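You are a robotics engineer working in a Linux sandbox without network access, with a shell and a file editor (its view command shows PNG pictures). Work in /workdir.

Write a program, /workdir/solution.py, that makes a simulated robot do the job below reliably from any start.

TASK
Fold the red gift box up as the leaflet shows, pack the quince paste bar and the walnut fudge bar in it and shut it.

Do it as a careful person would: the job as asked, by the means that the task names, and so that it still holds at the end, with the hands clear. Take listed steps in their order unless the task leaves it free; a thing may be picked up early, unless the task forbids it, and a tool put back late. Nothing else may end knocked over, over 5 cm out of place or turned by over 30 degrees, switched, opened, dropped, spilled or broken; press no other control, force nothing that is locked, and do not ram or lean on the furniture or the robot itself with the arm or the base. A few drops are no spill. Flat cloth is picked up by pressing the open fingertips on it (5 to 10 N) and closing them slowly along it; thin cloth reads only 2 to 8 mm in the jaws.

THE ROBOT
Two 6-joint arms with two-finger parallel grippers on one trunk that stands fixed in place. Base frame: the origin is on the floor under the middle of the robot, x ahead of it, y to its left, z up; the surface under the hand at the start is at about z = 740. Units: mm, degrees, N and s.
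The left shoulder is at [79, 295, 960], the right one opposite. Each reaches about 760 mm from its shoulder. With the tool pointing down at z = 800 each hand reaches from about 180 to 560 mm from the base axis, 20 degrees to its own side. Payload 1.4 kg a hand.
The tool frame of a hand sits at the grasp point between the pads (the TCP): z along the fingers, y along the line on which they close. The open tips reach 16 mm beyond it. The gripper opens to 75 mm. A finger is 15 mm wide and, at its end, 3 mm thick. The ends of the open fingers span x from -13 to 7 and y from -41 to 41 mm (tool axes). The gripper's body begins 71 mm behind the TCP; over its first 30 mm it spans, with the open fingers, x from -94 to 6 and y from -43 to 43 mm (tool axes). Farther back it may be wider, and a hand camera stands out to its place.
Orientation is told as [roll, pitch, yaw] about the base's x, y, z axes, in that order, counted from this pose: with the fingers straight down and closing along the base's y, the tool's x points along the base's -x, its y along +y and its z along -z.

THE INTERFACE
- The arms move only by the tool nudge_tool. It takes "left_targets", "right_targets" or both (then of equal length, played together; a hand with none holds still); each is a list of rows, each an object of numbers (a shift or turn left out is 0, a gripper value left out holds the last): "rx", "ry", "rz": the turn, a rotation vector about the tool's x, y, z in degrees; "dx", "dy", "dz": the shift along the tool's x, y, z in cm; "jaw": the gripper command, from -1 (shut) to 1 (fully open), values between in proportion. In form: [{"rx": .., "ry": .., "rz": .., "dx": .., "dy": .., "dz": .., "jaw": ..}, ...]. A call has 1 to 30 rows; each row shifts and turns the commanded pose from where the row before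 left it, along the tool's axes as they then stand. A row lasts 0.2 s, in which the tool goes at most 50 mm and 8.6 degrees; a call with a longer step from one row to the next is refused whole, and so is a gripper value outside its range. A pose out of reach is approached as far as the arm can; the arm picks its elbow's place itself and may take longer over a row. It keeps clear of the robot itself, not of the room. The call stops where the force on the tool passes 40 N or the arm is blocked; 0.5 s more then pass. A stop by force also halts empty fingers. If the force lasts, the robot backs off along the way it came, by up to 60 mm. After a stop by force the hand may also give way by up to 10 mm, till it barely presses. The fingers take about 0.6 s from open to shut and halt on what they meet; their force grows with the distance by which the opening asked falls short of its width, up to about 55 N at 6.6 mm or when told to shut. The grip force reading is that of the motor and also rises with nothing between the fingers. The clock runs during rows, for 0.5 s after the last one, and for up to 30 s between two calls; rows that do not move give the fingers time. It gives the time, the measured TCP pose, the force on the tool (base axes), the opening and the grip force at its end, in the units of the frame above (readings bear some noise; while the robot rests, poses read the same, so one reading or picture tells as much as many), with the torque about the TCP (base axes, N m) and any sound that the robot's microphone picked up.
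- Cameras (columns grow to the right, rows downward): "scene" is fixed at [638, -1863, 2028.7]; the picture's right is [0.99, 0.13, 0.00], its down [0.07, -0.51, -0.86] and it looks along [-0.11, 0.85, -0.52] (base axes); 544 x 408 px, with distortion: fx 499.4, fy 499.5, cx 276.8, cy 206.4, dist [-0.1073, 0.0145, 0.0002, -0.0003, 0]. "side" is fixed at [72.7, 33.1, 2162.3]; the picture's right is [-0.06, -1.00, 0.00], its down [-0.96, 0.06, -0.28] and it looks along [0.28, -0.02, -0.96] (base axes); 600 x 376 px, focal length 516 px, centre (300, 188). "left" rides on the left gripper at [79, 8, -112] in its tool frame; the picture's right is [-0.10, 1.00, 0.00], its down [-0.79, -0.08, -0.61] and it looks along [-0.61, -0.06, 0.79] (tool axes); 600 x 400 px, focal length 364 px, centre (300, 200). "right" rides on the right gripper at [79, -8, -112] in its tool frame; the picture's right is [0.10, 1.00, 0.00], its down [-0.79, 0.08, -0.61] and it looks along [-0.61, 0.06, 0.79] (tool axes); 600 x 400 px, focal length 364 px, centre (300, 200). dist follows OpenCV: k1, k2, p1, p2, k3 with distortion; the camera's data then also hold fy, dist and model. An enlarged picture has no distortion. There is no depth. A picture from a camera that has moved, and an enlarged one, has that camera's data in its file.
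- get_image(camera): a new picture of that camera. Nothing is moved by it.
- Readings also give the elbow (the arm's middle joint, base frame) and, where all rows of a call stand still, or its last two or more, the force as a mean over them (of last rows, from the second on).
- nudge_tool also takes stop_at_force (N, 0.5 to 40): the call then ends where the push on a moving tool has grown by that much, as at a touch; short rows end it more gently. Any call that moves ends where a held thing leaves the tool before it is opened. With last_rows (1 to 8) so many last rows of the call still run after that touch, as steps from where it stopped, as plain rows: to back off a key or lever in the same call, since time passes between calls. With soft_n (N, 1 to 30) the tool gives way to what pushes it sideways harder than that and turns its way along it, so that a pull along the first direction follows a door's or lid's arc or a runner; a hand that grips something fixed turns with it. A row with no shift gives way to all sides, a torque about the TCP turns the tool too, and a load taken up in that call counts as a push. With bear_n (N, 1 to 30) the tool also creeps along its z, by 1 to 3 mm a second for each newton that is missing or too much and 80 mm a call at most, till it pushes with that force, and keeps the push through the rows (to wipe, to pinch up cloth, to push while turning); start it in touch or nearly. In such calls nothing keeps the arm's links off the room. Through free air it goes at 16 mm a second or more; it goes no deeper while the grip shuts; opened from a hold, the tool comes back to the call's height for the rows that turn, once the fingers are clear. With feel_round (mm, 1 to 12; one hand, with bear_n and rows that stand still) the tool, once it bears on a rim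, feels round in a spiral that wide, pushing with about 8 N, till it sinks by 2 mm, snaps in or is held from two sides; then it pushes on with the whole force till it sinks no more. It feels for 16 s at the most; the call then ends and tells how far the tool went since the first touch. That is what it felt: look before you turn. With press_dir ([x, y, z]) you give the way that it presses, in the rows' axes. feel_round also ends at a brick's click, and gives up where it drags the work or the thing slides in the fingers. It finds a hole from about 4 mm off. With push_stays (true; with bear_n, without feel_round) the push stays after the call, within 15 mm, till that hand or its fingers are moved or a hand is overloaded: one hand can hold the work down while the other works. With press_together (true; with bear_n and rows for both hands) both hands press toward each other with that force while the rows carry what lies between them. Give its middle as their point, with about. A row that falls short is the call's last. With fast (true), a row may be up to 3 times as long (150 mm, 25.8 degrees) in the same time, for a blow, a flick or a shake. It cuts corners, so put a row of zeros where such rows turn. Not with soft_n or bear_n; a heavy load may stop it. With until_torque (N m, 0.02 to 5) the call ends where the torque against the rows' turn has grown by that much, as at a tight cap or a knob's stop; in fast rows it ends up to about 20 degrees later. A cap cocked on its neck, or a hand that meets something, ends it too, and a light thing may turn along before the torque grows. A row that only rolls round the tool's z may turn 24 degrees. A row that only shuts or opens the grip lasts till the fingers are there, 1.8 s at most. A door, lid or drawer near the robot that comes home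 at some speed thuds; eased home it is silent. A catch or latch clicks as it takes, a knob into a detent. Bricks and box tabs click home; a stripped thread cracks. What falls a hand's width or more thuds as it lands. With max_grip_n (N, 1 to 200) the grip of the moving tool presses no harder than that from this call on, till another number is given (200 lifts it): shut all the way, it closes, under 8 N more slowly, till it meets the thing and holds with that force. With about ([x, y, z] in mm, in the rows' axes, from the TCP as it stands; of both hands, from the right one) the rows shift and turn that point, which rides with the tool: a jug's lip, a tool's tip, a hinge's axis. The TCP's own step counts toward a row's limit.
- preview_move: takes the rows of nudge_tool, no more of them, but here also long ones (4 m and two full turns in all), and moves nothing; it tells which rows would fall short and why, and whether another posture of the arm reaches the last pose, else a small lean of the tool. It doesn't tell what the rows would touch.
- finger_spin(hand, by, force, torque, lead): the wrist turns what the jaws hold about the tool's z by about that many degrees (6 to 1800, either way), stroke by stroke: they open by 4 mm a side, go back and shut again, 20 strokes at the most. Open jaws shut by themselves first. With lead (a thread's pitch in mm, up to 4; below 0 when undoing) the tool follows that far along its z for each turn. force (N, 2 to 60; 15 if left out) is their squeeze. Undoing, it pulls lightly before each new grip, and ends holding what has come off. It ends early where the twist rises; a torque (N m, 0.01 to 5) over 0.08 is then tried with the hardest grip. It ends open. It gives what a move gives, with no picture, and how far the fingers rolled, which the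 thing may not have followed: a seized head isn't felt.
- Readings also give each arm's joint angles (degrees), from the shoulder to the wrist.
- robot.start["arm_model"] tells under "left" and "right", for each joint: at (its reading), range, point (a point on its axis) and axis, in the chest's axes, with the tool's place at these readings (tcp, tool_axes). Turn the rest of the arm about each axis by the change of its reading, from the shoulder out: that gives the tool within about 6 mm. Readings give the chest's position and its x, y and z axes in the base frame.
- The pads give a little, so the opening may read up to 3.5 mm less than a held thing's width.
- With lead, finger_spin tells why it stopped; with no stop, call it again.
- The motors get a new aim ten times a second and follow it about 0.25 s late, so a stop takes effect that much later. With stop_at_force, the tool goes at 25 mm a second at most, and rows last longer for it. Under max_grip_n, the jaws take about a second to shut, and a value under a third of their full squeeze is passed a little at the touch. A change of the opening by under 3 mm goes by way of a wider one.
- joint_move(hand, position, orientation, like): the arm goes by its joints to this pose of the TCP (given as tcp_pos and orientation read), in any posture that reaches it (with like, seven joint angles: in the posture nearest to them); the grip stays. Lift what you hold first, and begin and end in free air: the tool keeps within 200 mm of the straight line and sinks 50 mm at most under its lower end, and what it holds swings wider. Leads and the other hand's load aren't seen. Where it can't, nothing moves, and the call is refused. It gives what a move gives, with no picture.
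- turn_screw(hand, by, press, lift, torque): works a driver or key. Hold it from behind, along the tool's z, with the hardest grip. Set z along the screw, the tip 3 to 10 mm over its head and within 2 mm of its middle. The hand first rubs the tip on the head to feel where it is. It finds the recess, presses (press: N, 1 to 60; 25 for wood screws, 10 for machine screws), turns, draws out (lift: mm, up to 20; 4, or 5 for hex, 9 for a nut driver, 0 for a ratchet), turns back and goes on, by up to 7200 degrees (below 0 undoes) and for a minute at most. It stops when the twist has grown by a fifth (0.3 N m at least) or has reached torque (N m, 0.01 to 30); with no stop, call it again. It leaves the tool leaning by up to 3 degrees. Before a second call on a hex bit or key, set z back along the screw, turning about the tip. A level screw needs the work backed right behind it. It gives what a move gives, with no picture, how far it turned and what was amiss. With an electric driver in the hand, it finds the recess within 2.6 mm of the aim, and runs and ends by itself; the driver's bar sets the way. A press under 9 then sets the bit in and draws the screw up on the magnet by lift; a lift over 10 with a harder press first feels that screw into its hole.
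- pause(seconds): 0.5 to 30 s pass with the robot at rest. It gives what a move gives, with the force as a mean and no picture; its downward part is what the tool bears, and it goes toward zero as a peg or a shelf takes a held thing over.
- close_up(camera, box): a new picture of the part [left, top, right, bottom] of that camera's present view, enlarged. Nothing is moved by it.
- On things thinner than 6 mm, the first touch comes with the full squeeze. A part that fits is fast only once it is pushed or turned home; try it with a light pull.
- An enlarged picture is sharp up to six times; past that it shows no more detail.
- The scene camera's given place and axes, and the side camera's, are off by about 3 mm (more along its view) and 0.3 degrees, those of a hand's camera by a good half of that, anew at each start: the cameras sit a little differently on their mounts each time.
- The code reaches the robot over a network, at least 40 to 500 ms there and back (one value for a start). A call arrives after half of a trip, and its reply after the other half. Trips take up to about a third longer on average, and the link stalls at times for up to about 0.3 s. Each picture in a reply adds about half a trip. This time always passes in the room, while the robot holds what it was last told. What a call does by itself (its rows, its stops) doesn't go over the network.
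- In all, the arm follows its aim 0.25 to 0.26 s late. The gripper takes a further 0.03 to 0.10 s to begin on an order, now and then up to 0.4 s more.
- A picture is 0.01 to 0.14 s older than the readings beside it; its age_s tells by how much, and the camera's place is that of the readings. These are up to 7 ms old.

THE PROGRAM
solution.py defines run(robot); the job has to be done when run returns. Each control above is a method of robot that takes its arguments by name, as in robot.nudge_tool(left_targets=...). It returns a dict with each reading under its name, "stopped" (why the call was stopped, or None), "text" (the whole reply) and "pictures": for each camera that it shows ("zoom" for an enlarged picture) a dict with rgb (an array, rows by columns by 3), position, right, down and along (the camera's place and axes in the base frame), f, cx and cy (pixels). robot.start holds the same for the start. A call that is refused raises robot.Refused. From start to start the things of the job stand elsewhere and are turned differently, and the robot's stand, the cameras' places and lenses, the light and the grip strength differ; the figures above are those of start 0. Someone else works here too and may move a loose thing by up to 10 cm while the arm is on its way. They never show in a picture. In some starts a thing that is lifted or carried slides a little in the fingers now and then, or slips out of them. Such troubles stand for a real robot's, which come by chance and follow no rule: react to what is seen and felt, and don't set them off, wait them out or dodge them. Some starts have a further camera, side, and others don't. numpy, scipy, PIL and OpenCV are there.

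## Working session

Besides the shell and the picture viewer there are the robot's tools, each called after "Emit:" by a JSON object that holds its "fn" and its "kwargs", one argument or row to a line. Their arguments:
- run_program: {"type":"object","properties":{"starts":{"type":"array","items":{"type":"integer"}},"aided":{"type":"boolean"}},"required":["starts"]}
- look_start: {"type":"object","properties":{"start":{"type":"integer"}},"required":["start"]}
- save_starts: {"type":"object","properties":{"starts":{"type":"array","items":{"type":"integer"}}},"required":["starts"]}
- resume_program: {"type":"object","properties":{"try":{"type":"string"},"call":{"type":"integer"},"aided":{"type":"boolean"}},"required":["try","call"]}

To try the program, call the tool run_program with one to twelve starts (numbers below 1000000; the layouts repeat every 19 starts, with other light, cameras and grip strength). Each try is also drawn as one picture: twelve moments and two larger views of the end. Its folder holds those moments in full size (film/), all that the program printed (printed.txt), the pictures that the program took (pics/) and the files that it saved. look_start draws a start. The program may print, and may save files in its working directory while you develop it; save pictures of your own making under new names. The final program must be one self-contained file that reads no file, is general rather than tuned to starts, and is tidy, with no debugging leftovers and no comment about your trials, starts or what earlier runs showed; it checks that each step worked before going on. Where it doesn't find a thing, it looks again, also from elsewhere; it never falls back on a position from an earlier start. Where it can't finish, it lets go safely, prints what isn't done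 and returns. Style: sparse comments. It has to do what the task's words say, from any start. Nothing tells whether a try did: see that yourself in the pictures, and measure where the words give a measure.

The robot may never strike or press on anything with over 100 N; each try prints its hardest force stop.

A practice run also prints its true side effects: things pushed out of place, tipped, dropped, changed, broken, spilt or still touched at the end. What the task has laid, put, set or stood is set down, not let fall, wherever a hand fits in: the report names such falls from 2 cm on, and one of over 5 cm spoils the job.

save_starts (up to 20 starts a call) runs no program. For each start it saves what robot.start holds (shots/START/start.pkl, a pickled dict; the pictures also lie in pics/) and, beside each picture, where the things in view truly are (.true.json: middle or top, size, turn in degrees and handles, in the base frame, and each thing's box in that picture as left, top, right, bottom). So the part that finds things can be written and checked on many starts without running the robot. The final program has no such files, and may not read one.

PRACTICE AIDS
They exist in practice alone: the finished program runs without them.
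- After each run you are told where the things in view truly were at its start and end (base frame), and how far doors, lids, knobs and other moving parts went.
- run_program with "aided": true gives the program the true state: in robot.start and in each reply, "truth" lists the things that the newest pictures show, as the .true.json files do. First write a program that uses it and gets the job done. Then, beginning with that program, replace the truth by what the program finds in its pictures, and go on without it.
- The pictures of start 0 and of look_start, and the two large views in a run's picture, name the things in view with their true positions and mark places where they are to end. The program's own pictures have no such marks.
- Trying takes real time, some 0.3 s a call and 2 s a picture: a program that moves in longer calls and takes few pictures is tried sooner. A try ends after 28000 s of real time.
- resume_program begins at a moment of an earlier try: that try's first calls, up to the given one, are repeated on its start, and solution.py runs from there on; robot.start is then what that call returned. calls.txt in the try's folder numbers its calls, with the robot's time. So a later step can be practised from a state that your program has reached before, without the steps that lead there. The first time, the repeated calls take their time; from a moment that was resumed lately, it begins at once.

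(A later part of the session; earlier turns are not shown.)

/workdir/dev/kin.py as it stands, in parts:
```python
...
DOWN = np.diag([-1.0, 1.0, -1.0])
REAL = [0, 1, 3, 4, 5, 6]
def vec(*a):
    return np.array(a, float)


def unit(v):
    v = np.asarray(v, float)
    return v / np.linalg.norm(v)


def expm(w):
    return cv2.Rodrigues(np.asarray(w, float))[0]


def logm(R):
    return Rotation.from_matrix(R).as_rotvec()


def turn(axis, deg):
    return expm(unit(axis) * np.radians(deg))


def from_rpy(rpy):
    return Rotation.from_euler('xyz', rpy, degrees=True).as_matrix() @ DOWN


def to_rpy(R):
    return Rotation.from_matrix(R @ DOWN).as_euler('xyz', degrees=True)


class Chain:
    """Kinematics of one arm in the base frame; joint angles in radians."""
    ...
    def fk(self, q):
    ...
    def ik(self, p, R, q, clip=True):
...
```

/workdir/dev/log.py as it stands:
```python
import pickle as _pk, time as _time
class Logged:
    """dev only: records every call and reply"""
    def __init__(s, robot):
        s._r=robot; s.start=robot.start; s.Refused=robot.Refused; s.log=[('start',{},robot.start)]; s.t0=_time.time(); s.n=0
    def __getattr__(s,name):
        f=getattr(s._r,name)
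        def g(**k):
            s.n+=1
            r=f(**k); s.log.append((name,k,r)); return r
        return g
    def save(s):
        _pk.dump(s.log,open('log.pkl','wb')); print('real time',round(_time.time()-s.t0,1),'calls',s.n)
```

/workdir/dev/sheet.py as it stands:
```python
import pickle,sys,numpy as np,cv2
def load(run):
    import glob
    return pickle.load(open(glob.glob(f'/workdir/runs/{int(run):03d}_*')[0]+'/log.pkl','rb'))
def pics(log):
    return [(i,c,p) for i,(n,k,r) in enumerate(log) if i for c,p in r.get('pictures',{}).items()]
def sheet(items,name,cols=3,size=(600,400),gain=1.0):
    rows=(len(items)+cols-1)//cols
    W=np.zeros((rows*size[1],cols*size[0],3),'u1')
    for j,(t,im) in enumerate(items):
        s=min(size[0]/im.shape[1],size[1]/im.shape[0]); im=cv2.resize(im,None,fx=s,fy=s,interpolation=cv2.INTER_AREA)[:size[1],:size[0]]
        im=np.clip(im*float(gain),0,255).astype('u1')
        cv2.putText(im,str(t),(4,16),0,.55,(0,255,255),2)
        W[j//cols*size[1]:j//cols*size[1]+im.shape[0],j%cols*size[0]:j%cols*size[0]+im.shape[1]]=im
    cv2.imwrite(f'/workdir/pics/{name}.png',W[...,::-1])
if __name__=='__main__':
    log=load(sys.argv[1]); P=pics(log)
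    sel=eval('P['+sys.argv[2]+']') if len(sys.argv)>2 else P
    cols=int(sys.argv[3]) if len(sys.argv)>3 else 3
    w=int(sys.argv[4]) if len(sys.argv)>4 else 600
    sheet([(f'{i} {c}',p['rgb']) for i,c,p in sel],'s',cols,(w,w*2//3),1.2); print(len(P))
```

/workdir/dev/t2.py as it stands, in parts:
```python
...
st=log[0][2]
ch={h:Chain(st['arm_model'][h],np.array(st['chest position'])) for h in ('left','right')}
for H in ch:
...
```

```bash
cd /workdir; cat > dev/boxm.py <<'E'


# The blank, in its own frame: u to the right, v towards the lid, w up from the table.
CARD = 2.6


def mirrored(half):
    return half + [(-u, v) for u, v in half[::-1]]


def blank_panels():
    """name: (parent, point on the crease, direction of the crease, outline)"""
    ear = [(84.9, 57.2), (131.6, 57.4), (135.3, 61.2), (135.3, 101.5), (110.3, 115.5), (84.9, 117.3)]
    wing = [(76.6, 122.5), (87.6, 124), (99.3, 129.5), (111, 138.8), (122.6, 151.8), (133.6, 167.1),
            (133.6, 198.1), (76.6, 217.9)]
    panels = {
        'base': (None, (0, 0), (1, 0), mirrored([(88.3, -54.1), (88.3, 54.1)])),
        'front': ('base', (0, -54.1), (-1, 0), mirrored(
            [(4, -109), (9.3, -112.8), (11, -119.2), (86, -119.2), (86, -54.1)])),
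        'back': ('base', (0, 54.1), (1, 0), mirrored([(86, 54.1), (86, 120)])),
        'lid': ('back', (0, 118.8), (1, 0), mirrored([(77.8, 118.8), (77.8, 225.1)])),
        'tuck': ('lid', (0, 223.9), (1, 0), mirrored(
            [(72.8, 223.9), (72.8, 261), (71.1, 269.6), (66.2, 276.9), (58.9, 281.8), (50.3, 283.5)])),
    }
    for s, n in ((1, 'R'), (-1, 'L')):
        for name, parent, at, outline in (
                ('fear', 'front', 84.9, [(u, -v) for u, v in ear[::-1]]),
                ('bear', 'back', 84.9, ear),
                ('wing', 'lid', 76.6, wing),
                ('outer', 'base', 88.3, [(88.3, -54.3), (99, -55.5), (154.6, -55.5), (154.6, 55.5), (99, 55.5), (88.3, 54.3)]),
                ('top', 'outer' + n, 153.4, [(153.4, -51.5), (160, -51.5), (160, 51.5), (153.4, 51.5)]),
                ('inner', 'top' + n, 160.0, [(160, -51.5), (223.7, -48.3), (223.7, 48.3), (160, 51.5)])):
            panels[name + n] = (parent, (s * at, 0), (0, -s), [(s * u, v) for u, v in outline[::s]])
    return panels


PANELS = blank_panels()


def panel_poses(folds):
    """Turn and shift of each panel from the flat blank, for fold angles in degrees."""
    poses = {}
    for name, (parent, at, axis, _) in PANELS.items():
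        R, t = poses[parent] if parent else (np.eye(3), np.zeros(3))
        angle = folds.get(name, 0)
        if angle:
            c, E = vec(*at, CARD / 2), turn((*axis, 0), angle)
            R, t = R @ E, t + R @ (c - E @ c)
        poses[name] = R, t
    return poses


def edge_samples(outline, step=4.0):
    points, along = [], []
    for a, b in zip(outline, outline[1:] + outline[:1]):
        a, b = vec(*a, 0), vec(*b, 0)
        n = int(round(np.linalg.norm(b - a) / step))
        for i in range(n):
            points.append(a + (b - a) * (i + 0.5) / n)
            along.append(unit(b - a))
    return np.array(points), np.array(along)


EDGES = {name: edge_samples(p[3]) for name, p in PANELS.items()}
E
cat > dev/t4.py <<'E'
import pickle,sys
exec(open('dev/kin.py').read()); exec(open('dev/boxm.py').read())
from scipy.ndimage import map_coordinates
np.set_printoptions(precision=2,suppress=True,linewidth=170)
def redness(rgb):
    f=cv2.GaussianBlur(rgb.astype('f4'),(0,0),0.7); return (f[...,0]-np.maximum(f[...,1],f[...,2]))/(f[...,0]+15)
def flat_pts():
    m=np.zeros((2000,2000),'u1')
    for n,p in PANELS.items(): cv2.fillPoly(m,[np.round((np.array(p[3])+[250,150])*4).astype('i4')],1)
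    P=np.vstack([e[0] for e in EDGES.values()]);T=np.vstack([e[1] for e in EDGES.values()])
    N=np.c_[T[:,1],-T[:,0],T[:,2]]
    ok=np.ones(len(P),bool)
    for d in (1,3,6):
        x=np.round((P+d*N+[250,150,0])*4).astype(int); ok&=m[x[:,1],x[:,0]]==0
    return P[ok],T[ok],N[ok]
FP,FT,FN=flat_pts()
def proj(X,pos,R,pic):
    d=(X-pos)@R; return np.c_[pic['f']*d[:,0]/d[:,2]+pic['cx'],pic['f']*d[:,1]/d[:,2]+pic['cy']],d[:,2]
def fit(pic,pos,R,dbg=None):
    """camera pose in the box frame"""
    red=redness(pic['rgb']); lum=cv2.GaussianBlur(pic['rgb'].astype('f4').mean(2),(0,0),0.7)
    m=red>0.45; base=np.median(lum[m]); H,W=red.shape
    for rad in (60,50,40,30,20,12,8,5,4,3):
        P=FP.copy(); P[:,2]=np.where(((pos-FP)*FN).sum(1)>0,0,CARD)
        x,z=proj(P,pos,R,pic); x2,_=proj(P+FT,pos,R,pic); t=x2-x; t/=np.linalg.norm(t,axis=1)[:,None]; n=np.c_[-t[:,1],t[:,0]]
        x3,_=proj(P+FN,pos,R,pic); n*=np.sign(((x3-x)*n).sum(1))[:,None]
        s=np.arange(-rad-4,rad+4.01,0.5); S=x[:,None]+s[None,:,None]*n[:,None]-0.5
        r=map_coordinates(red,[S[...,1],S[...,0]],order=1,cval=np.nan); l=map_coordinates(lum,[S[...,1],S[...,0]],order=1,cval=np.nan)
        c=(r[:,7:-8]>0.4)&(r[:,8:-7]<=0.4)&(r[:,15:]<0.25)&(l[:,15:]>base*1.15)&(r[:,:-15]>0.4)
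        cost=np.where(c,abs(s[7:-8]),1e9); k=cost.argmin(1); ok=(cost.min(1)<1e8)&(z>20); i=np.where(ok)[0]; k=k[ok]+7
        off=s[k]+0.5*(r[i,k]-0.4)/(r[i,k]-r[i,k+1])
        tgt=x[i]+off[:,None]*n[i]
        def res(a):
            y,_=proj(P[i],pos+a[:3],expm(a[3:]/200)@R,pic); return np.r_[((y-tgt)*n[i]).sum(1),a*rad*0.02]
        a=least_squares(res,np.zeros(6),loss='cauchy',f_scale=max(rad/5,0.5)).x
        e=res(a)[:-6]; pos=pos+a[:3];R=expm(a[3:]/200)@R
    if dbg is not None:
        im=pic['rgb'].copy(); x,z=proj(P,pos,R,pic)
        for j,(p,q) in enumerate(zip(x,z)):
            if q>20: cv2.circle(im,(int(p[0]),int(p[1])),1,(0,255,0) if ok[j] else (0,0,255),-1)
        dbg.append(im)
    return pos,R,(abs(e)<1).sum(),len(e),np.median(abs(e))
if __name__=='__main__':
    sys.path.insert(0,'dev'); import sheet
    log=sheet.load(4); B=turn([0,0,1],-96); b=vec(363,-12,740); out=[];dbg=[]
    for i,c,p in sheet.pics(log)[:48]:
        r=log[i-1][2]; Rc=Rotation.from_matrix(np.c_[p['right'],p['down'],p['along']]).as_matrix()
        pos,R,n,N,med=fit(p,B.T@(p['position']-b),B.T@Rc,dbg)
        pos=B@pos+b;R=B@R
        pt=np.array(r[c+'_tcp_pos']);Rt=from_rpy(r[c+'_orientation']); D=R@Rc.T
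        tp=pos+D@(pt-p['position'])
        print(i,c,n,N,round(med,2),'dtcp',tp-pt,'drot',np.degrees(logm(D)),'tool',np.degrees(Rt.T@logm(D)),'q',np.array(r[c+'_joint angles'])[REAL])
        out.append((i,c,n,r,tp,D@Rt))
    pickle.dump(out,open('dev/cal4.pkl','wb'))
    sheet.sheet(list(enumerate(dbg))[::4],'s',4,(450,300))
E
python3 dev/t4.py
```

```text
4 left 206 219 0.13 dtcp [-4.84  1.46  6.8 ] drot [-0.13 -2.22  1.82] tool [-1.64 -2.18 -0.9 ] q [ 25.1   1.8 136.2   9.9  84.5   0.6]
6 left 247 256 0.2 dtcp [-4.    3.22  7.9 ] drot [-0.5  -1.97  2.19] tool [-2.54  1.23 -0.99] q [ 21.2  19.4 117.7   6.3  73.7 -83.8]
8 left 259 265 0.19 dtcp [-4.29  4.73  8.34] drot [-0.74 -1.91  2.03] tool [-2.34  1.1  -1.28] q [ 22.2  19.5 119.6   4.1  81.4 -86.3]
10 left 165 165 0.08 dtcp [-0.42 -1.23  5.75] drot [-0.3  -2.86  1.43] tool [-3.05 -0.77 -0.63] q [ 41.5  32.2  82.9  43.9  87.6 -34.6]
12 left 234 239 0.18 dtcp [-5.35 -0.22  6.61] drot [-0.92 -2.7   1.62] tool [-2.54 -0.66 -1.97] q [ 46.2   3.6 130.   31.4 108.6 -35.4]
14 left 238 244 0.18 dtcp [-4.86 -1.2   7.27] drot [-0.67 -3.07  1.17] tool [-2.89 -0.89 -1.45] q [ 43.6   3.6 130.3  30.5 107.2 -34.2]
16 left 181 191 0.18 dtcp [-0.7  -7.04 -0.83] drot [ 0.31 -3.34  1.41] tool [-0.57 -3.36 -1.26] q [46.5 53.3 50.2 74.9 88.1 42.2]
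18 left 151 163 0.13 dtcp [-4.93 -4.16  2.95] drot [-0.67 -3.04  1.67] tool [-1.37 -2.13 -2.46] q [ 47.7  18.  109.1  46.6 117.4  18.7]
20 left 160 164 0.12 dtcp [-4.35 -4.82  4.39] drot [-0.8  -3.37  1.46] tool [-1.38 -2.55 -2.39] q [ 47.8  18.1 105.3  48.8 118.   18.8]
22 left 234 251 0.22 dtcp [-3.67 -3.19  2.71] drot [ 0.39 -3.43  1.49] tool [-1.89 -2.91 -1.45] q [ 38.5  18.7 109.9  46.4  94.5  14.6]
24 left 162 162 0.13 dtcp [-3.7  -4.49  2.29] drot [ 0.38 -2.73  1.73] tool [-1.98 -2.5  -0.65] q [36.8 48.4 63.6 50.3 78.5  9.7]
26 left 162 162 0.12 dtcp [-2.29 -3.14  2.53] drot [-0.   -2.69  1.98] tool [-2.07 -2.2  -1.42] q [39.  52.1 58.2 55.9 87.2  1.1]
28 left 182 187 0.14 dtcp [-4.03 -0.24  5.22] drot [-0.31 -2.02  1.58] tool [-1.98 -1.55 -0.61] q [ 50.6  16.5 121.   12.   87.4   0. ]
30 left 235 240 0.17 dtcp [-1.7  -0.81  6.09] drot [-0.22 -2.77  1.53] tool [-2.79  0.29 -1.48] q [ 26.9  40.6  71.1  59.4  92.9 -68.7]
32 left 155 173 0.24 dtcp [-2.2   0.54  5.39] drot [-0.28 -2.43  1.51] tool [-2.23  0.35 -1.78] q [ 29.7  40.2  78.1  55.  100.6 -68.9]
34 left 101 102 0.2 dtcp [-3.3  -1.56  3.15] drot [-1.37 -2.78  1.1 ] tool [-2.8  -0.2  -1.71] q [ 57.2  30.1 102.9  43.9 106.2 -49.9]
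36 left 268 274 0.22 dtcp [-2.54  4.93  6.56] drot [ 0.17 -2.29  2.24] tool [-2.77  1.26 -1.03] q [ 25.7  14.8 119.5  20.8  76.2 -73.6]
38 left 268 274 0.22 dtcp [-3.46  3.26  6.56] drot [ 0.01 -2.13  1.8 ] tool [-2.54  0.98 -0.61] q [ 23.3  12.8 122.2  18.2  73.4 -75.8]
40 left 109 115 0.11 dtcp [-2.07 -2.2   0.9 ] drot [ 0.89 -2.84  0.95] tool [-0.97 -2.95 -0.3 ] q [26.9 38.5 90.2 51.2 73.4 23.8]
42 left 177 193 0.11 dtcp [-4.78 -0.53  4.4 ] drot [ 0.25 -2.15  1.71] tool [-1.87 -1.84 -0.86] q [ 25.2  14.2 126.2  18.6  80.2  -5.5]
44 left 179 194 0.12 dtcp [-2.05  0.63  4.4 ] drot [ 0.08 -2.68  1.74] tool [-1.97 -2.42 -0.7 ] q [ 25.6  14.2 122.6  19.9  80.3  -3.5]
46 left 165 165 0.14 dtcp [-1.84  0.05  2.02] drot [ 1.32 -2.62  1.12] tool [-1.32 -2.85  0.22] q [11.6 44.  72.  55.5 64.7 14. ]
48 left 186 191 0.16 dtcp [-5.22 -2.07  5.68] drot [-1.1  -2.26  1.58] tool [-2.56  0.21 -1.49] q [ 66.4  19.6 112.9  27.7 108.4 -41. ]
50 left 179 186 0.15 dtcp [-6.2  -3.36  6.24] drot [-1.09 -2.5   1.25] tool [-2.79  0.14 -1.11] q [ 66.   19.5 112.9  27.3 107.5 -42.1]
53 right 202 216 0.13 dtcp [-10.     9.96   8.48] drot [ 4.19 -3.05  1.17] tool [-4.26 -3.18 -0.07] q [ 46.7  14.1 123.7  21.4  98.7  42. ]
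55 right 178 181 0.17 dtcp [-8.36 14.41  5.44] drot [ 4.05 -4.01  0.86] tool [-5.63 -1.08 -0.62] q [44.7 30.9 87.1 50.2 92.1 76.7]
57 right 171 173 0.14 dtcp [-8.6  13.05  4.81] drot [ 3.93 -3.73  0.37] tool [-5.32 -1.04 -0.27] q [44.7 31.5 87.  51.7 90.7 76.5]
59 right 223 232 0.19 dtcp [-9.71 11.65  5.12] drot [ 4.36 -3.14  0.58] tool [-5.26  0.1   1.21] q [ 45.7  20.7 108.2  44.5 108.3  81.7]
61 right 220 235 0.16 dtcp [-8.23 11.76  4.99] drot [ 4.63 -3.48  0.12] tool [-5.49 -0.67  1.7 ] q [ 46.9  20.8 108.   45.  107.7  76.5]
63 right 240 257 0.21 dtcp [-11.18  14.02   6.89] drot [ 4.57 -3.2   0.84] tool [-5.52 -0.38  1.06] q [ 46.2  14.7 110.9  44.4 108.   75.9]
65 right 109 109 0.13 dtcp [-6.56 12.19 -0.2 ] drot [ 3.84 -4.06  0.14] tool [ 4.4  -3.44  0.09] q [ 36.1  42.2  80.3  58.9  92.5 -59.3]
67 right 145 147 0.15 dtcp [-9.49  2.23 19.34] drot [ 1.68 -4.39  0.81] tool [ 3.74 -0.97 -2.79] q [ 19.1  15.6 139.9 -15.5  60.1 -84.9]
69 right 136 138 0.15 dtcp [-8.44  2.14 22.61] drot [ 2.13 -4.89  1.07] tool [ 4.31 -1.41 -2.99] q [ 19.5  12.7 141.  -18.2  61.3 -84.9]
71 right 224 229 0.15 dtcp [-4.66  8.98  9.62] drot [ 4.16 -4.13  1.11] tool [ 0.09 -5.87 -1.02] q [ 37.5  11.9 117.4  27.4  86.9 -12.2]
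73 right 198 200 0.13 dtcp [-8.24  9.   15.56] drot [ 3.54 -3.78  1.01] tool [ 2.98 -4.12 -1.43] q [ 37.5  -0.1 132.4  14.7  80.3 -46.9]
75 right 197 199 0.13 dtcp [-6.78  9.84 14.34] drot [ 3.54 -4.08  0.98] tool [ 3.43 -3.9  -1.77] q [ 35.6   3.7 124.9  22.9  77.5 -51.5]
77 right 152 154 0.12 dtcp [-7.92 11.49  7.92] drot [ 4.27 -2.81  1.17] tool [-1.44 -4.97 -0.85] q [ 48.   22.8 103.8  33.6  89.9   3.6]
79 right 206 220 0.16 dtcp [-7.05  9.    8.53] drot [ 3.79 -4.31  1.13] tool [-5.58 -1.5  -0.88] q [ 36.2  15.1 118.2  33.5  91.   67.3]
81 right 202 211 0.16 dtcp [-6.22  7.64  9.46] drot [ 3.52 -4.53  0.66] tool [-5.45 -1.77 -0.74] q [ 32.9  13.4 120.   30.5  87.5  65.5]
83 right 164 168 0.13 dtcp [-9.78 12.88  5.5 ] drot [ 4.6  -2.82  0.42] tool [ 0.21 -5.37  0.58] q [ 49.3  16.  113.4  33.3  97.7 -12.3]
85 right 157 160 0.15 dtcp [-13.68  10.84  11.71] drot [ 4.26 -2.19  0.71] tool [ 3.39 -3.4   0.62] q [ 55.7  10.2 129.9   9.5 101.2 -55.3]
87 right 154 157 0.15 dtcp [-12.57  12.54  11.36] drot [ 4.54 -2.46  0.87] tool [ 3.58 -3.79  0.47] q [ 56.2  13.3 124.4  13.7 101.1 -52.7]
89 right 203 207 0.1 dtcp [-8.81 10.66 12.68] drot [ 3.74 -3.91  1.29] tool [-5.14 -2.1  -0.18] q [ 39.9  10.3 125.4  20.4  98.9  58.9]
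91 right 179 182 0.18 dtcp [-2.88  9.14  6.5 ] drot [ 2.77 -4.51  0.73] tool [ 4.   -1.87 -3.  ] q [ 26.1  42.6  75.3  54.   62.7 -72.8]
93 right 179 184 0.19 dtcp [-3.27  7.5   7.  ] drot [ 2.28 -4.37  0.78] tool [ 3.59 -1.29 -3.22] q [ 24.3  42.1  81.6  48.3  58.1 -76.2]
95 right 136 137 0.11 dtcp [-6.72  2.46  9.85] drot [ 2.78 -5.    0.9 ] tool [-4.4  -1.69 -3.37] q [ 24.6  21.7 109.4  28.1  61.   60. ]
97 right 232 242 0.18 dtcp [-8.14 12.7   2.39] drot [ 4.76 -3.83  0.4 ] tool [-6.   -0.78 -0.94] q [43.9 29.7 85.8 64.1 84.9 75.2]
99 right 229 237 0.2 dtcp [-7.96 10.91  1.49] drot [ 3.96 -3.92  0.21] tool [-5.38 -1.14 -0.89] q [43.9 29.6 87.2 64.6 83.1 76.6]
```

View /workdir/pics/s.png

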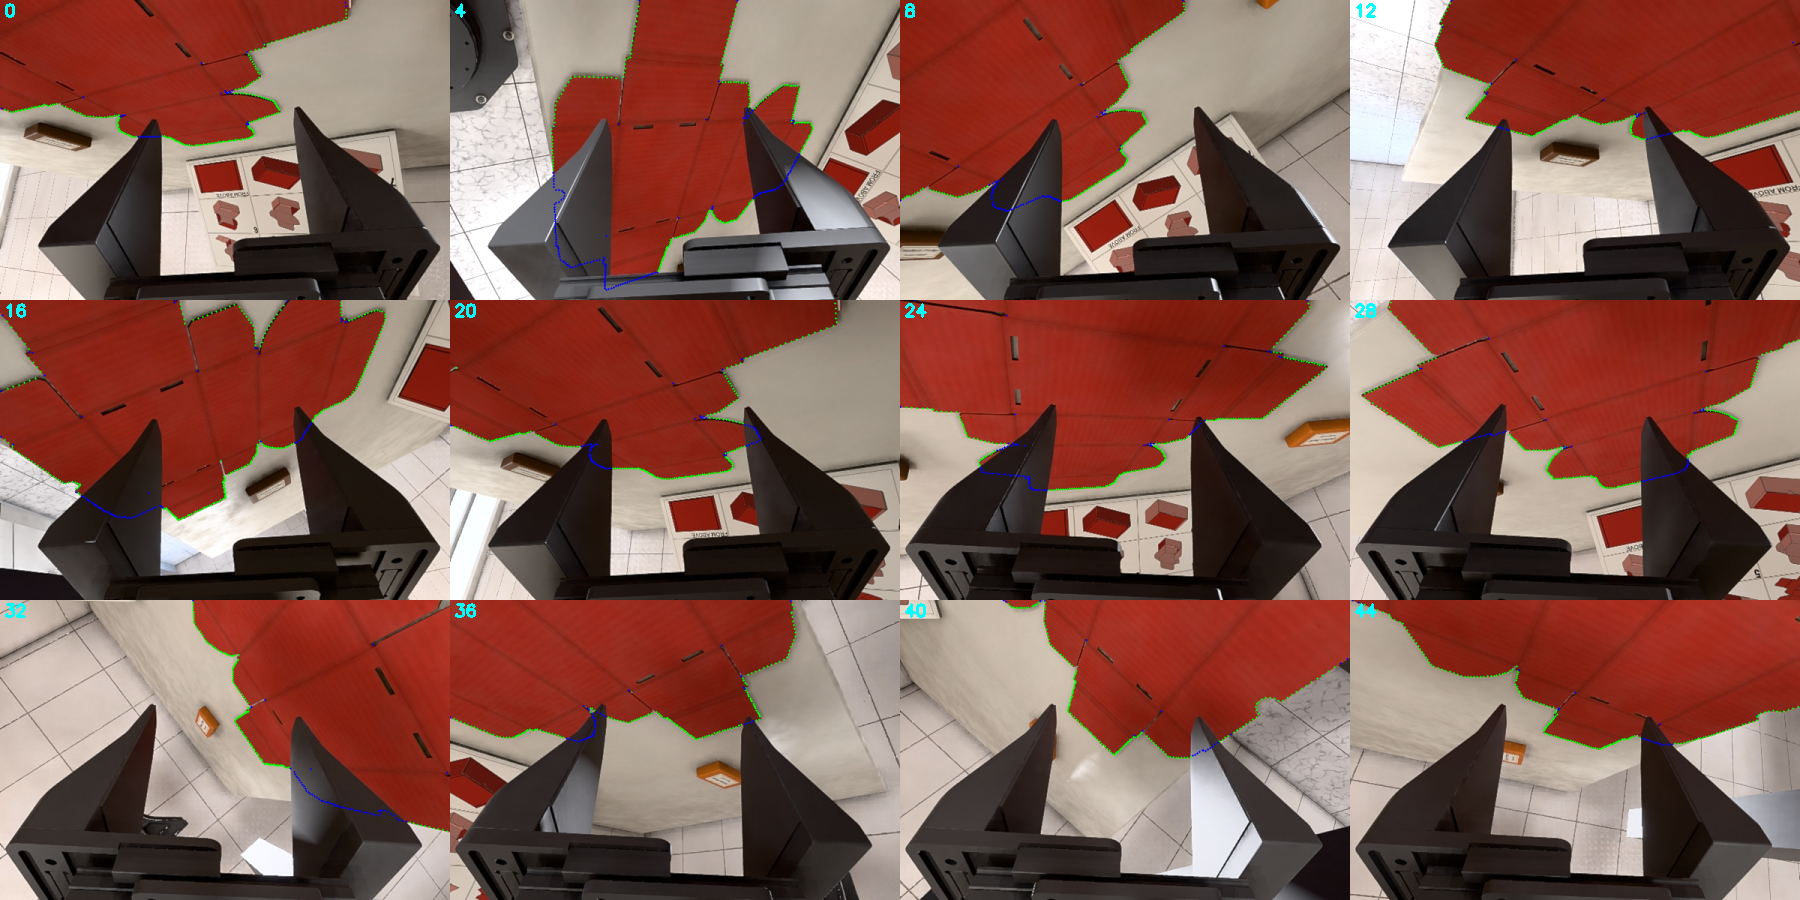

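```bash
cd /workdir; cat > dev/t5.py <<'E'
import pickle,sys
exec(open('dev/kin.py').read())
np.set_printoptions(precision=2,suppress=True,linewidth=170)
sys.path.insert(0,'dev'); import sheet
st=sheet.load(4)[0][2]
ch={h:Chain(st['arm_model'][h],np.array(st['chest position'])) for h in ('left','right')}
out=pickle.load(open('dev/cal4.pkl','rb'))
for H in ch:
    D=[]
    for i,h,n,r,tp,Rt in out:
        if h!=H: continue
        q=np.radians(np.array(r[h+'_joint angles'])[REAL])
        q,_=ch[h].ik(np.array(r[h+'_tcp_pos']),from_rpy(r[h+'_orientation']),q)
        qc,_=ch[h].ik(r['cmd'][1],r['cmd'][2],q)
        qt,_=ch[h].ik(tp,Rt,q,clip=False)
        p,R,J,pts=ch[h].fk(q)
        ms=[(0.5*(pts[1]+pts[2]),1.4,1),(0.5*(pts[2]+pts[3]),1.0,2),(pts[4],.45,3),(pts[5],.4,4),(p+R@vec(-35,0,-85),.7,5)]
        g=np.array([sum(J[3:,j]@np.cross(c-pts[j],[0,0,-9.81*m])/1000 for c,m,l in ms if l>=j) for j in range(6)])
        D.append((q,qc,qt,g,tp,Rt))
        print(i,np.degrees(qt-q),np.degrees(qc-q).round(1),g)
    for name,use in (('off',(1,0,0,0,0)),('off+cam',(1,1,0,0,0)),('off+cam+play',(1,1,1,0,0)),('off+cam+grav',(1,1,0,1,0)),('all',(1,1,1,1,0)),('all+base',(1,1,1,1,1))):
        def res(a):
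            a=a*np.repeat(use,6); e=[]
            for q,qc,qt,g,tp,Rt in D:
                p,R,_,_=ch[H].fk(q+np.radians(a[:6]+a[12:18]*np.tanh(np.degrees(qc-q)*3)+a[18:24]*g))
                p=p+R@a[6:9];R=R@expm(np.radians(a[9:12]))
                E=expm(np.radians(a[27:30])); p=E@(p-vec(363,0,740))+vec(363,0,740)+a[24:27]; R=E@R
                e.append(np.r_[p-tp,np.degrees(logm(R@Rt.T))*3])
            return np.r_[np.ravel(e),a[6:9]*.4,a[9:12]*4,a[12:24]*.5,a[24:27]*.5,a[27:]*2]
        s=least_squares(res,np.zeros(30)); e=s.fun[:6*len(D)].reshape(-1,6)
        print(H,name,e.std(0)/[1,1,1,3,3,3]); print((s.x*np.repeat(use,6)).reshape(-1,6)[np.array(use)>0])
E
python3 dev/t5.py | awk 'NR<13 || /off|all|\[\[|^ \[/'
```

```text
4 [ 1.03 -3.47  2.52 -1.26  2.27  1.93] [ 0.4  0.7  1.  -2.9  1.1  1.1] [ 0.    5.52  5.26  1.06  0.06 -0.01]
6 [ 0.47 -2.63  3.02 -2.94  1.83  2.02] [-0.5  1.1 -1.6  1.8 -1.2 -2.6] [0.   8.25 5.45 1.22 0.11 0.04]
8 [ 0.16 -2.65  2.91 -2.54  1.38  1.72] [ 0.5  0.5  1.3 -2.   1.8 -1.1] [0.   8.18 5.37 1.23 0.03 0.04]
10 [ 0.91 -2.08  2.57 -2.86  2.45  1.53] [ 0.2  1.8 -1.9  2.6 -0.6  2.3] [ 0.   10.22  5.74  0.77 -0.01  0.01]
12 [ 1.66 -2.56  1.64 -0.6   2.19  2.96] [ 0.4 -1.5  1.2 -1.9  1.8 -0.9] [ 0.    5.5   4.98  0.58 -0.25  0.02]
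14 [ 1.89 -2.73  1.79 -0.9   2.48  2.59] [-0.2 -1.   0.8  0.1 -1.2  1.1] [ 0.    5.51  4.99  0.6  -0.23  0.02]
16 [ 1.47 -1.66  2.72 -3.12  2.8   2.75] [ 0.4  0.9 -0.3  1.5 -1.2  2.5] [ 0.   12.    5.25  0.18  0.07 -0.  ]
18 [ 1.83 -1.36  1.4  -0.77  2.24  3.71] [ 0.6 -1.4  1.  -2.5  2.1 -1.9] [ 0.    7.56  4.98  0.31 -0.3   0.02]
20 [ 1.9  -1.57  1.43 -0.99  2.47  3.47] [ 0.1  1.4 -1.3  2.3 -1.   0.9] [ 0.    7.74  5.13  0.35 -0.31  0.02]
22 [ 1.97 -2.38  2.39 -2.08  2.83  3.19] [-0.3  0.1  0.8 -1.3 -2.1 -1.4] [ 0.    7.57  4.88  0.27 -0.04  0.  ]
24 [ 1.4  -2.78  4.42 -4.    2.87  2.37] [-0.7  1.6 -1.8  2.  -1.5 -1.1] [ 0.   11.97  5.68  0.66  0.14 -0.01]
26 [ 1.05 -2.71  4.47 -3.9   2.43  2.49] [ 0.3  1.3 -1.2  1.1  1.6 -1.4] [ 0.   12.23  5.58  0.54  0.03 -0.  ]
left off [1.57 2.75 2.61 0.44 0.39 0.25]
[[ 1.07 -2.1   2.4  -2.36  2.21  2.13]]
left off+cam [1.17 1.67 1.67 0.39 0.38 0.26]
[[ 0.98 -0.54  1.78 -3.14  2.    2.02]
 [ 2.3  -0.61 -8.23 -0.26 -0.16  0.  ]]
left off+cam+play [1.05 1.47 1.55 0.39 0.29 0.2 ]
[[ 0.98 -0.47  1.77 -3.18  1.95  2.  ]
 [ 2.59 -0.66 -8.61 -0.32 -0.13  0.01]
 [-0.21 -0.14 -0.24 -0.3  -0.19 -0.12]]
left off+cam+grav [0.95 1.66 0.94 0.47 0.37 0.25]
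[[ 0.93 -1.83  4.09 -2.84  2.05  1.96]
 [ 2.16 -1.36 -6.56 -0.19 -0.15  0.01]
 [-0.    0.11 -0.45  0.01  0.72  1.22]]
left all [0.74 1.48 0.96 0.46 0.27 0.2 ]
[[ 0.97 -1.71  3.12 -2.88  2.02  1.98]
 [ 2.49 -1.13 -7.18 -0.24 -0.11  0.01]
 [-0.19 -0.14 -0.14 -0.24 -0.14 -0.13]
 [-0.    0.11 -0.26 -0.09  0.73  0.5 ]]
left all+base [0.47 0.69 0.47 0.24 0.16 0.17]
[[ 0.6  -0.66  2.6  -2.25  1.38  1.28]
 [ 2.42 -0.43 -3.67 -0.23 -0.14  0.  ]
 [-0.2  -0.02  0.01 -0.14 -0.18 -0.17]
 [ 0.    0.11 -0.49  0.7   0.37  0.41]
 [-3.04  1.29  2.63  0.03 -0.73  0.54]]
right off [2.16 3.64 4.17 0.35 0.32 0.29]
[[ 1.68 -4.17  5.07 -6.34 -0.22  0.97]]
right off+cam [2.63 2.69 3.03 0.36 0.36 0.28]
[[ 1.92 -2.53  4.92 -7.72 -0.09  1.17]
 [-0.02 -1.57 -9.58 -0.07  0.06  0.01]]
right off+cam+play [2.39 2.82 2.68 0.39 0.32 0.25]
[[ 1.93 -2.53  4.91 -7.72 -0.09  1.21]
 [-0.14 -1.63 -9.71 -0.05  0.02  0.01]
 [-0.08  0.13 -0.1  -0.12 -0.2  -0.26]]
right off+cam+grav [1.5  1.9  1.6  0.71 0.41 0.29]
[[ 1.81 -4.98  6.74 -6.74 -0.2   1.08]
 [ 0.33 -0.37 -6.6  -0.18  0.09  0.  ]
 [ 0.    0.22 -0.32 -0.84  2.25  0.44]]
right all [1.38 1.97 1.46 0.71 0.38 0.25]
[[ 1.81 -4.83  6.78 -6.72 -0.2   1.11]
 [ 0.33 -0.39 -6.65 -0.17  0.07  0.  ]
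 [-0.09  0.09 -0.02 -0.13 -0.1  -0.21]
 [-0.    0.2  -0.33 -0.84  2.32 -0.27]]
right all+base [0.73 0.82 0.58 0.21 0.21 0.15]
[[ 0.97 -1.84  2.58 -5.61 -1.36  0.21]
 [-0.18 -0.69 -2.68 -0.25  0.03  0.01]
 [-0.19  0.01 -0.04 -0.17 -0.14 -0.21]
 [-0.    0.16 -0.25  0.19  1.34  1.13]
 [-8.94 -6.91  3.54 -0.24 -1.11 -0.56]]
```

```bash
cd /workdir
cat > dev/t6.py <<'E'
exec(open('dev/t5.py').read().split("    for name,use")[0].replace("print(i,","(i,")+'''    ALL[H]=D''',g:=dict(ALL={}))
import numpy as np
globals().update(g)
def model(H,a,q,qc,g):
    c=ch[H]; old=c.points.copy(),c.tcp.copy()
    p,R,_,pts=c.fk(q+np.radians(a[:6]+a[12:18]*np.tanh(np.degrees(qc-q)*3)+a[18:24]*g))
    p=p+a[30]*unit(pts[2]-pts[1])+a[31]*unit(pts[3]-pts[2])
    p=p+R@a[6:9];R=R@expm(np.radians(a[9:12]))
    E=expm(np.radians(a[27:30])); p=E@(p-vec(363,0,740))+vec(363,0,740)+a[24:27]; R=E@R
    return p,R
sig=dict(off=[5]*6,cam=[1.7]*3+[.17]*3,play=[.3]*6,grav=[.3]*3+[1]*3,shift=[10]*3,rot=[1]*3,link=[3]*2)
for use in ('off cam play shift','off cam play shift rot','off cam play shift grav','off cam play shift link','off cam play shift rot grav','off cam play shift rot grav link'):
  S=np.concatenate([np.array(v)*(k in use.split()) for k,v in sig.items()])
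  for H in ch:
    def res(x):
        e=[]
        for q,qc,qt,g,tp,Rt in ALL[H]:
            p,R=model(H,x*S,q,qc,g); e.append(np.r_[p-tp,np.degrees(logm(R@Rt.T))*4])
        return np.r_[np.ravel(e),x*.6]
    s=least_squares(res,np.zeros(32)); e=s.fun[:-32].reshape(-1,6)
    print(use,H,e.std(0)/[1,1,1,4,4,4],round(s.cost,1)); a=s.x*S; print('    ',list(map(float,a.round(2))))
E
python3 dev/t6.py
```

```text
off cam play shift left [0.52 0.58 0.8  0.32 0.16 0.2 ] 49.3
     [0.08, 0.68, 0.72, -3.37, 1.78, 1.18, 2.32, -0.4, -3.01, -0.27, -0.21, 0.0, -0.2, -0.08, 0.07, -0.03, -0.19, -0.13, -0.0, 0.0, -0.0, 0.0, -0.0, 0.0, -9.65, -1.35, 7.64, 0.0, 0.0, 0.0, 0.0, 0.0]
off cam play shift right [0.65 0.67 0.83 0.19 0.17 0.2 ] 41.9
     [0.36, 0.52, 0.61, -6.49, -0.56, -0.16, -0.2, -0.53, -0.74, -0.26, -0.05, 0.0, -0.2, 0.02, -0.05, -0.17, -0.17, -0.2, 0.0, -0.0, -0.0, 0.0, 0.0, 0.0, -21.38, -6.03, 7.49, 0.0, 0.0, 0.0, 0.0, 0.0]
off cam play shift rot left [0.43 0.64 0.61 0.23 0.15 0.17] 34.4
     [0.3, 1.38, 0.49, -3.14, 1.41, 1.3, 2.32, -0.3, -3.46, -0.19, -0.2, 0.0, -0.21, -0.02, 0.07, -0.07, -0.21, -0.17, -0.0, -0.0, -0.0, 0.0, 0.0, -0.0, -5.25, -0.05, 10.9, -0.08, -0.89, 0.26, 0.0, 0.0]
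off cam play shift rot right [0.66 0.67 0.51 0.18 0.17 0.15] 32.0
     [0.77, 0.71, 0.45, -6.47, -1.08, 0.17, -0.26, -0.57, -1.2, -0.26, -0.01, 0.0, -0.22, -0.01, -0.03, -0.16, -0.17, -0.21, -0.0, 0.0, 0.0, -0.0, 0.0, 0.0, -17.61, -10.59, 7.18, -0.44, -0.46, -0.32, 0.0, 0.0]
off cam play shift grav left [0.58 0.62 0.76 0.29 0.15 0.2 ] 46.7
     [-0.0, 0.04, 1.45, -3.11, 1.69, 1.09, 2.37, -0.37, -2.58, -0.35, -0.19, 0.0, -0.2, -0.09, 0.06, -0.04, -0.19, -0.13, -0.0, 0.05, -0.2, 0.47, -0.1, 0.53, -10.0, -1.6, 5.54, 0.0, 0.0, 0.0, 0.0, 0.0]
off cam play shift grav right [0.61 0.65 0.79 0.19 0.15 0.21] 39.4
     [0.4, 0.78, 0.95, -6.7, -0.59, -0.13, -0.09, -0.53, 0.42, -0.23, -0.07, 0.0, -0.21, 0.04, -0.04, -0.15, -0.17, -0.21, -0.0, -0.02, -0.06, 0.13, 0.57, -0.07, -21.61, -6.7, 9.24, 0.0, 0.0, 0.0, 0.0, 0.0]
off cam play shift link left [0.5  0.57 0.8  0.31 0.16 0.2 ] 48.7
     [0.08, 0.53, 0.5, -2.99, 1.78, 1.18, 2.3, -0.44, -2.94, -0.28, -0.22, 0.0, -0.2, -0.09, 0.05, -0.04, -0.19, -0.13, -0.0, 0.0, 0.0, -0.0, 0.0, 0.0, -9.74, -1.23, 4.41, -0.0, -0.0, 0.0, 1.48, -0.62]
off cam play shift link right [0.65 0.66 0.82 0.19 0.17 0.2 ] 41.6
     [0.35, 0.5, 0.63, -6.48, -0.57, -0.17, -0.18, -0.51, -0.1, -0.27, -0.05, 0.0, -0.21, 0.02, -0.05, -0.17, -0.18, -0.21, 0.0, -0.0, -0.0, -0.0, 0.0, -0.0, -22.19, -6.66, 7.63, 0.0, 0.0, -0.0, 0.76, 0.71]
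off cam play shift rot grav left [0.45 0.67 0.56 0.17 0.14 0.16] 28.2
     [0.27, 1.36, 1.14, -3.09, 1.35, 1.26, 2.49, -0.36, -1.85, -0.24, -0.12, 0.0, -0.2, -0.02, 0.05, -0.08, -0.18, -0.16, 0.0, 0.03, -0.16, 0.49, 1.03, 0.67, -4.3, -0.84, 13.93, -0.34, -1.28, 0.25, 0.0, 0.0]
off cam play shift rot grav right [0.62 0.66 0.45 0.16 0.13 0.15] 26.8
     [0.7, 0.51, 1.3, -6.36, -1.28, 0.19, -0.09, -0.59, 0.02, -0.22, 0.0, 0.0, -0.22, 0.0, -0.03, -0.14, -0.16, -0.21, 0.0, 0.04, -0.16, 0.3, 1.01, 1.0, -15.72, -9.51, 9.99, -0.25, -0.93, -0.27, 0.0, 0.0]
off cam play shift rot grav link left [0.51 0.53 0.56 0.16 0.14 0.16] 26.0
     [0.27, 1.09, 0.89, -2.81, 1.33, 1.25, 2.5, -0.35, -0.82, -0.23, -0.12, 0.0, -0.21, -0.03, 0.02, -0.1, -0.18, -0.17, -0.0, 0.04, -0.11, 0.48, 1.13, 0.73, -5.1, -0.2, 13.23, -0.4, -1.4, 0.25, 1.71, 1.3]
off cam play shift rot grav link right [0.61 0.64 0.46 0.16 0.13 0.15] 26.6
     [0.7, 0.6, 1.36, -6.23, -1.27, 0.19, -0.1, -0.53, -0.03, -0.23, 0.0, 0.0, -0.22, 0.0, -0.03, -0.14, -0.16, -0.21, -0.0, 0.03, -0.19, 0.25, 1.01, 0.99, -15.62, -9.44, 8.48, -0.24, -0.93, -0.27, 0.88, -0.69]
```

```bash
cd /workdir; cat > dev/arm.py <<'E'


TABLE = 740.0
PLAY = np.radians([0.2, 0.0, 0.0, 0.12, 0.18, 0.18])
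MIDDLE = vec(400, 0, TABLE)


class Failed(Exception):
    pass


class Arm:
    """One arm: its calibration, and the command that leads it through the joints' friction."""

    def __init__(self, name, start):
        self.name = name
        self.chain = Chain(start['arm_model'][name], vec(*start['chest position']))
        self.cal = np.zeros(18)
        self.band = np.radians([0.25, 1.15, 1.1, 1.2, 0.9, 0.8])
        self.side = np.zeros(6)
        self.jaw = 1.0
        self.read(start)
        self.aim = self.q.copy()
        self.sent = self.chain.fk(self.q)[:2]

    def read(self, reply):
        n = self.name
        q = np.radians(np.array(reply[n + '_joint angles'])[REAL])
        self.q = self.chain.ik(vec(*reply[n + '_tcp_pos']), from_rpy(reply[n + '_orientation']), q, False)[0]
        self.force = vec(*reply[n + '_wrist_force'])
        self.width = reply[n + '_width']

    def true(self, q, side=0.0, cal=None):
        cal = self.cal if cal is None else cal
        p, R = self.chain.fk(q + np.radians(cal[:6]) - PLAY * side)[:2]
        E = expm(np.radians(cal[9:12]))
        return E @ (p - MIDDLE) + MIDDLE + cal[6:9], E @ R

    def pose(self):
        return self.true(self.q, self.side)

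    def joints(self, p, R, near):
        E, off = expm(np.radians(self.cal[9:12])), np.radians(self.cal[:6])
        q = self.chain.ik(E.T @ (p - MIDDLE - self.cal[6:9]) + MIDDLE, E.T @ R, near + off, False)
        return q[0] - off, q[1]

    def room(self, q):
        return np.degrees(np.minimum(q - self.chain.lo, self.chain.hi - q).min())

    def row(self, q, lead=0.0):
        """The next row, which takes the joints to q."""
        self.side = np.clip(self.side + (q - self.aim) / np.radians(0.25), -1, 1)
        self.aim = q
        qc = np.clip(q + (self.band + PLAY) * self.side + lead, self.chain.lo + 0.01, self.chain.hi - 0.01)
        p, R = self.chain.fk(qc)[:2]
        p0, R0 = self.sent
        d, w = R0.T @ (p - p0), logm(R0.T @ R)
        k = min(1, 48 / max(np.linalg.norm(d), 1e-9), 0.147 / max(np.linalg.norm(w), 1e-9))
        self.sent = p0 + R0 @ d * k, R0 @ expm(w * k)
        values = np.r_[d * k / 10, np.degrees(w * k), self.jaw]
        return dict(zip(('dx', 'dy', 'dz', 'rx', 'ry', 'rz', 'jaw'), map(float, values)))


def between(a, b, s):
    return a[0] + (b[0] - a[0]) * s, a[1] @ expm(logm(a[1].T @ b[1]) * s)


class Rig:
    def __init__(self, robot):
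        self.robot = robot
        self.left, self.right = Arm('left', robot.start), Arm('right', robot.start)
        self.arms = self.left, self.right
        self.last = robot.start

    def take(self, reply):
        self.last = reply
        for arm in self.arms:
            arm.read(reply)
        return reply

    def jump(self, arm, p, R):
        q = arm.joints(p, R, arm.q)[0]
        p, R = arm.chain.fk(q)[:2]
        self.take(self.robot.joint_move(hand=arm.name, position=p.tolist(), orientation=to_rpy(R).tolist()))
        arm.aim, arm.sent, arm.side = q, (p, R), np.zeros(6)

    def play(self, rows, **options):
        for i in range(0, len(next(iter(rows.values()))), 30):
            reply = self.take(self.robot.nudge_tool(
                **{arm.name + '_targets': r[i:i + 30] for arm, r in rows.items()}, **options))
            if reply['stopped']:
                print('STOPPED', reply['stopped'])
        return reply

    def move(self, paths, speed=120.0, rest=0, **options):
        """Leads each arm through its list of true poses; the lists are played together."""
        rows = {arm: [] for arm in paths}
        here = {arm: arm.true(arm.aim) for arm in paths}
        for goals in zip(*paths.values()):
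            goals = dict(zip(paths, goals))
            n = 1
            for arm, goal in goals.items():
                way = np.linalg.norm(goal[0] - here[arm][0]) / (0.2 * speed)
                twist = np.degrees(np.linalg.norm(logm(here[arm][1].T @ goal[1]))) / min(7.0, 0.12 * speed)
                n = max(n, int(np.ceil(max(way, twist) - 0.05)))
            for arm, goal in goals.items():
                for i in range(n):
                    q, miss = arm.joints(*between(here[arm], goal, (i + 1) / n), arm.aim)
                    if miss > 1 or arm.room(q) < 0:
                        print('REACH', arm.name, goal[0].round(), miss, np.degrees(q).round())
                    rows[arm].append(arm.row(q))
                here[arm] = goal
        for arm in paths:
            rows[arm] += [arm.row(arm.aim) for _ in range(rest)]
        return self.play(rows, **options)
E
cat > dev/exp.py <<'E'


np.set_printoptions(precision=1,suppress=True,linewidth=170)
CAL16={'left':[0.3,1.38,0.49,-3.14,1.41,1.3,-5.25,-0.05,10.9,-0.08,-0.89,0.26,2.32,-0.3,-3.46,-0.19,-0.2,0.0],
       'right':[0.77,0.71,0.45,-6.47,-1.08,0.17,-17.61,-10.59,7.18,-0.44,-0.46,-0.32,-0.26,-0.57,-1.2,-0.26,-0.01,0.0]}
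SHORT={'front wall':'front','back wall':'back','lid':'lid','tuck flap':'tuck'}
for _s,_n in (('left','L'),('right','R')):
    for _a,_b in (('front ear','fear'),('back ear','bear'),('lid wing','wing'),('outer wall','outer'),('wall top','top'),('inner wall','inner')): SHORT[_s+' '+_a]=_b+_n
def truth(r):
    out={}
    for t in r.get('truth',[]):
        if t['name']=='red gift box': out['box']=(t['centre'],t['yaw'],t['tilt'])
        elif 'now' in t: out[SHORT[t['name'][13:]]]=t['now']
        elif 'bar' in t['name']: out[t['name'].split()[0]]=(t['centre'],t['yaw'])
    return out
def zoom(rig,cam,P,w):
    c=rig.robot.start['pictures'][cam] if not hasattr(rig,'cams') else rig.cams[cam]
    d=P-c['position']; z=d@c['along']
    x=c['cx']+c['f']*(d@c['right'])/z; y=c['cy']+c['f']*(d@c['down'])/z; w=w*c['f']/z
    return rig.robot.close_up(camera=cam,box=[int(x-w),int(y-.66*w),int(x+w),int(y+.66*w)])
def tool(z,x):
    z=unit(z); x=unit(vec(*x)-z*(z@vec(*x))); return np.c_[x,np.cross(z,x),z]
def run(robot):
    robot=Logged(robot)
    try: go(robot)
    finally: robot.save()
E
cat > dev/e3.py <<'E'
def go(robot):
    rig=Rig(robot); L,R=rig.arms
    for a,s in ((L,1),(R,-1)):
        a.cal=np.array(CAL16[a.name]); rig.jump(a,vec(330,s*300,930),DOWN); a.jaw=-1
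    B=turn([0,0,1],-96); b=vec(363,-12,740)
    def W(u,v,w): return B@vec(u,v,w)+b
    def st(a,tag=''):
        p,Rt=a.pose(); tip=B.T@(p+Rt@vec(0,0,16)-b); p2,R2=a.true(a.aim); t2=B.T@(p2+R2@vec(0,0,16)-b)
        print(tag,a.name,'n',robot.n,'tip',tip,'aim',t2,'F',B.T@a.force,'dq',np.degrees(a.aim-a.q),'side',a.side)
    def P(u,v,w,Rt): return W(u,v,w)-Rt@vec(0,0,16),Rt
    def look(c=W(-100,0,20),w=200):
        t=truth(zoom(rig,'scene',c,w)); print('   ',{k:v for k,v in t.items() if v and k not in('quince','walnut')})
    Rr=tool(B@vec(-.5,0,-1),B@vec(0,-1,0))
    Rl=tool(B@vec(.5,0,-1),B@vec(0,-1,0))
    rig.move({L:[P(-240,0,60,Rl)],R:[P(30,0,60,Rr)]}); st(L);st(R)
    for w in (20,12,8,4,0,-4,-8,-12):
        rig.move({L:[P(-240,0,w,Rl)],R:[P(30,0,w,Rr)]},40,rest=2); st(L,w);st(R,w)
    look(W(-220,0,10),70)
    rig.move({L:[P(-240,0,-3,Rl)]},40,rest=2); st(L)
    for u in (-235,-230,-225,-220,-215):
        rig.move({L:[P(u,0,-3,Rl)]},25,rest=2); st(L,u)
    look(W(-220,0,10),70); robot.get_image(camera='left')
    for u,w in ((-215,5),(-215,12),(-214,20),(-210,35),(-200,55),(-180,70)):
        rig.move({L:[P(u,0,w,Rl)]},25,rest=1); st(L,(u,w)); look(W(-180,0,30),110)
    rig.move({L:[P(-250,0,100,Rl)]}); look()
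E
cat dev/log.py dev/kin.py dev/boxm.py dev/arm.py dev/exp.py dev/e3.py > solution.py
```

```text
(no output)
```

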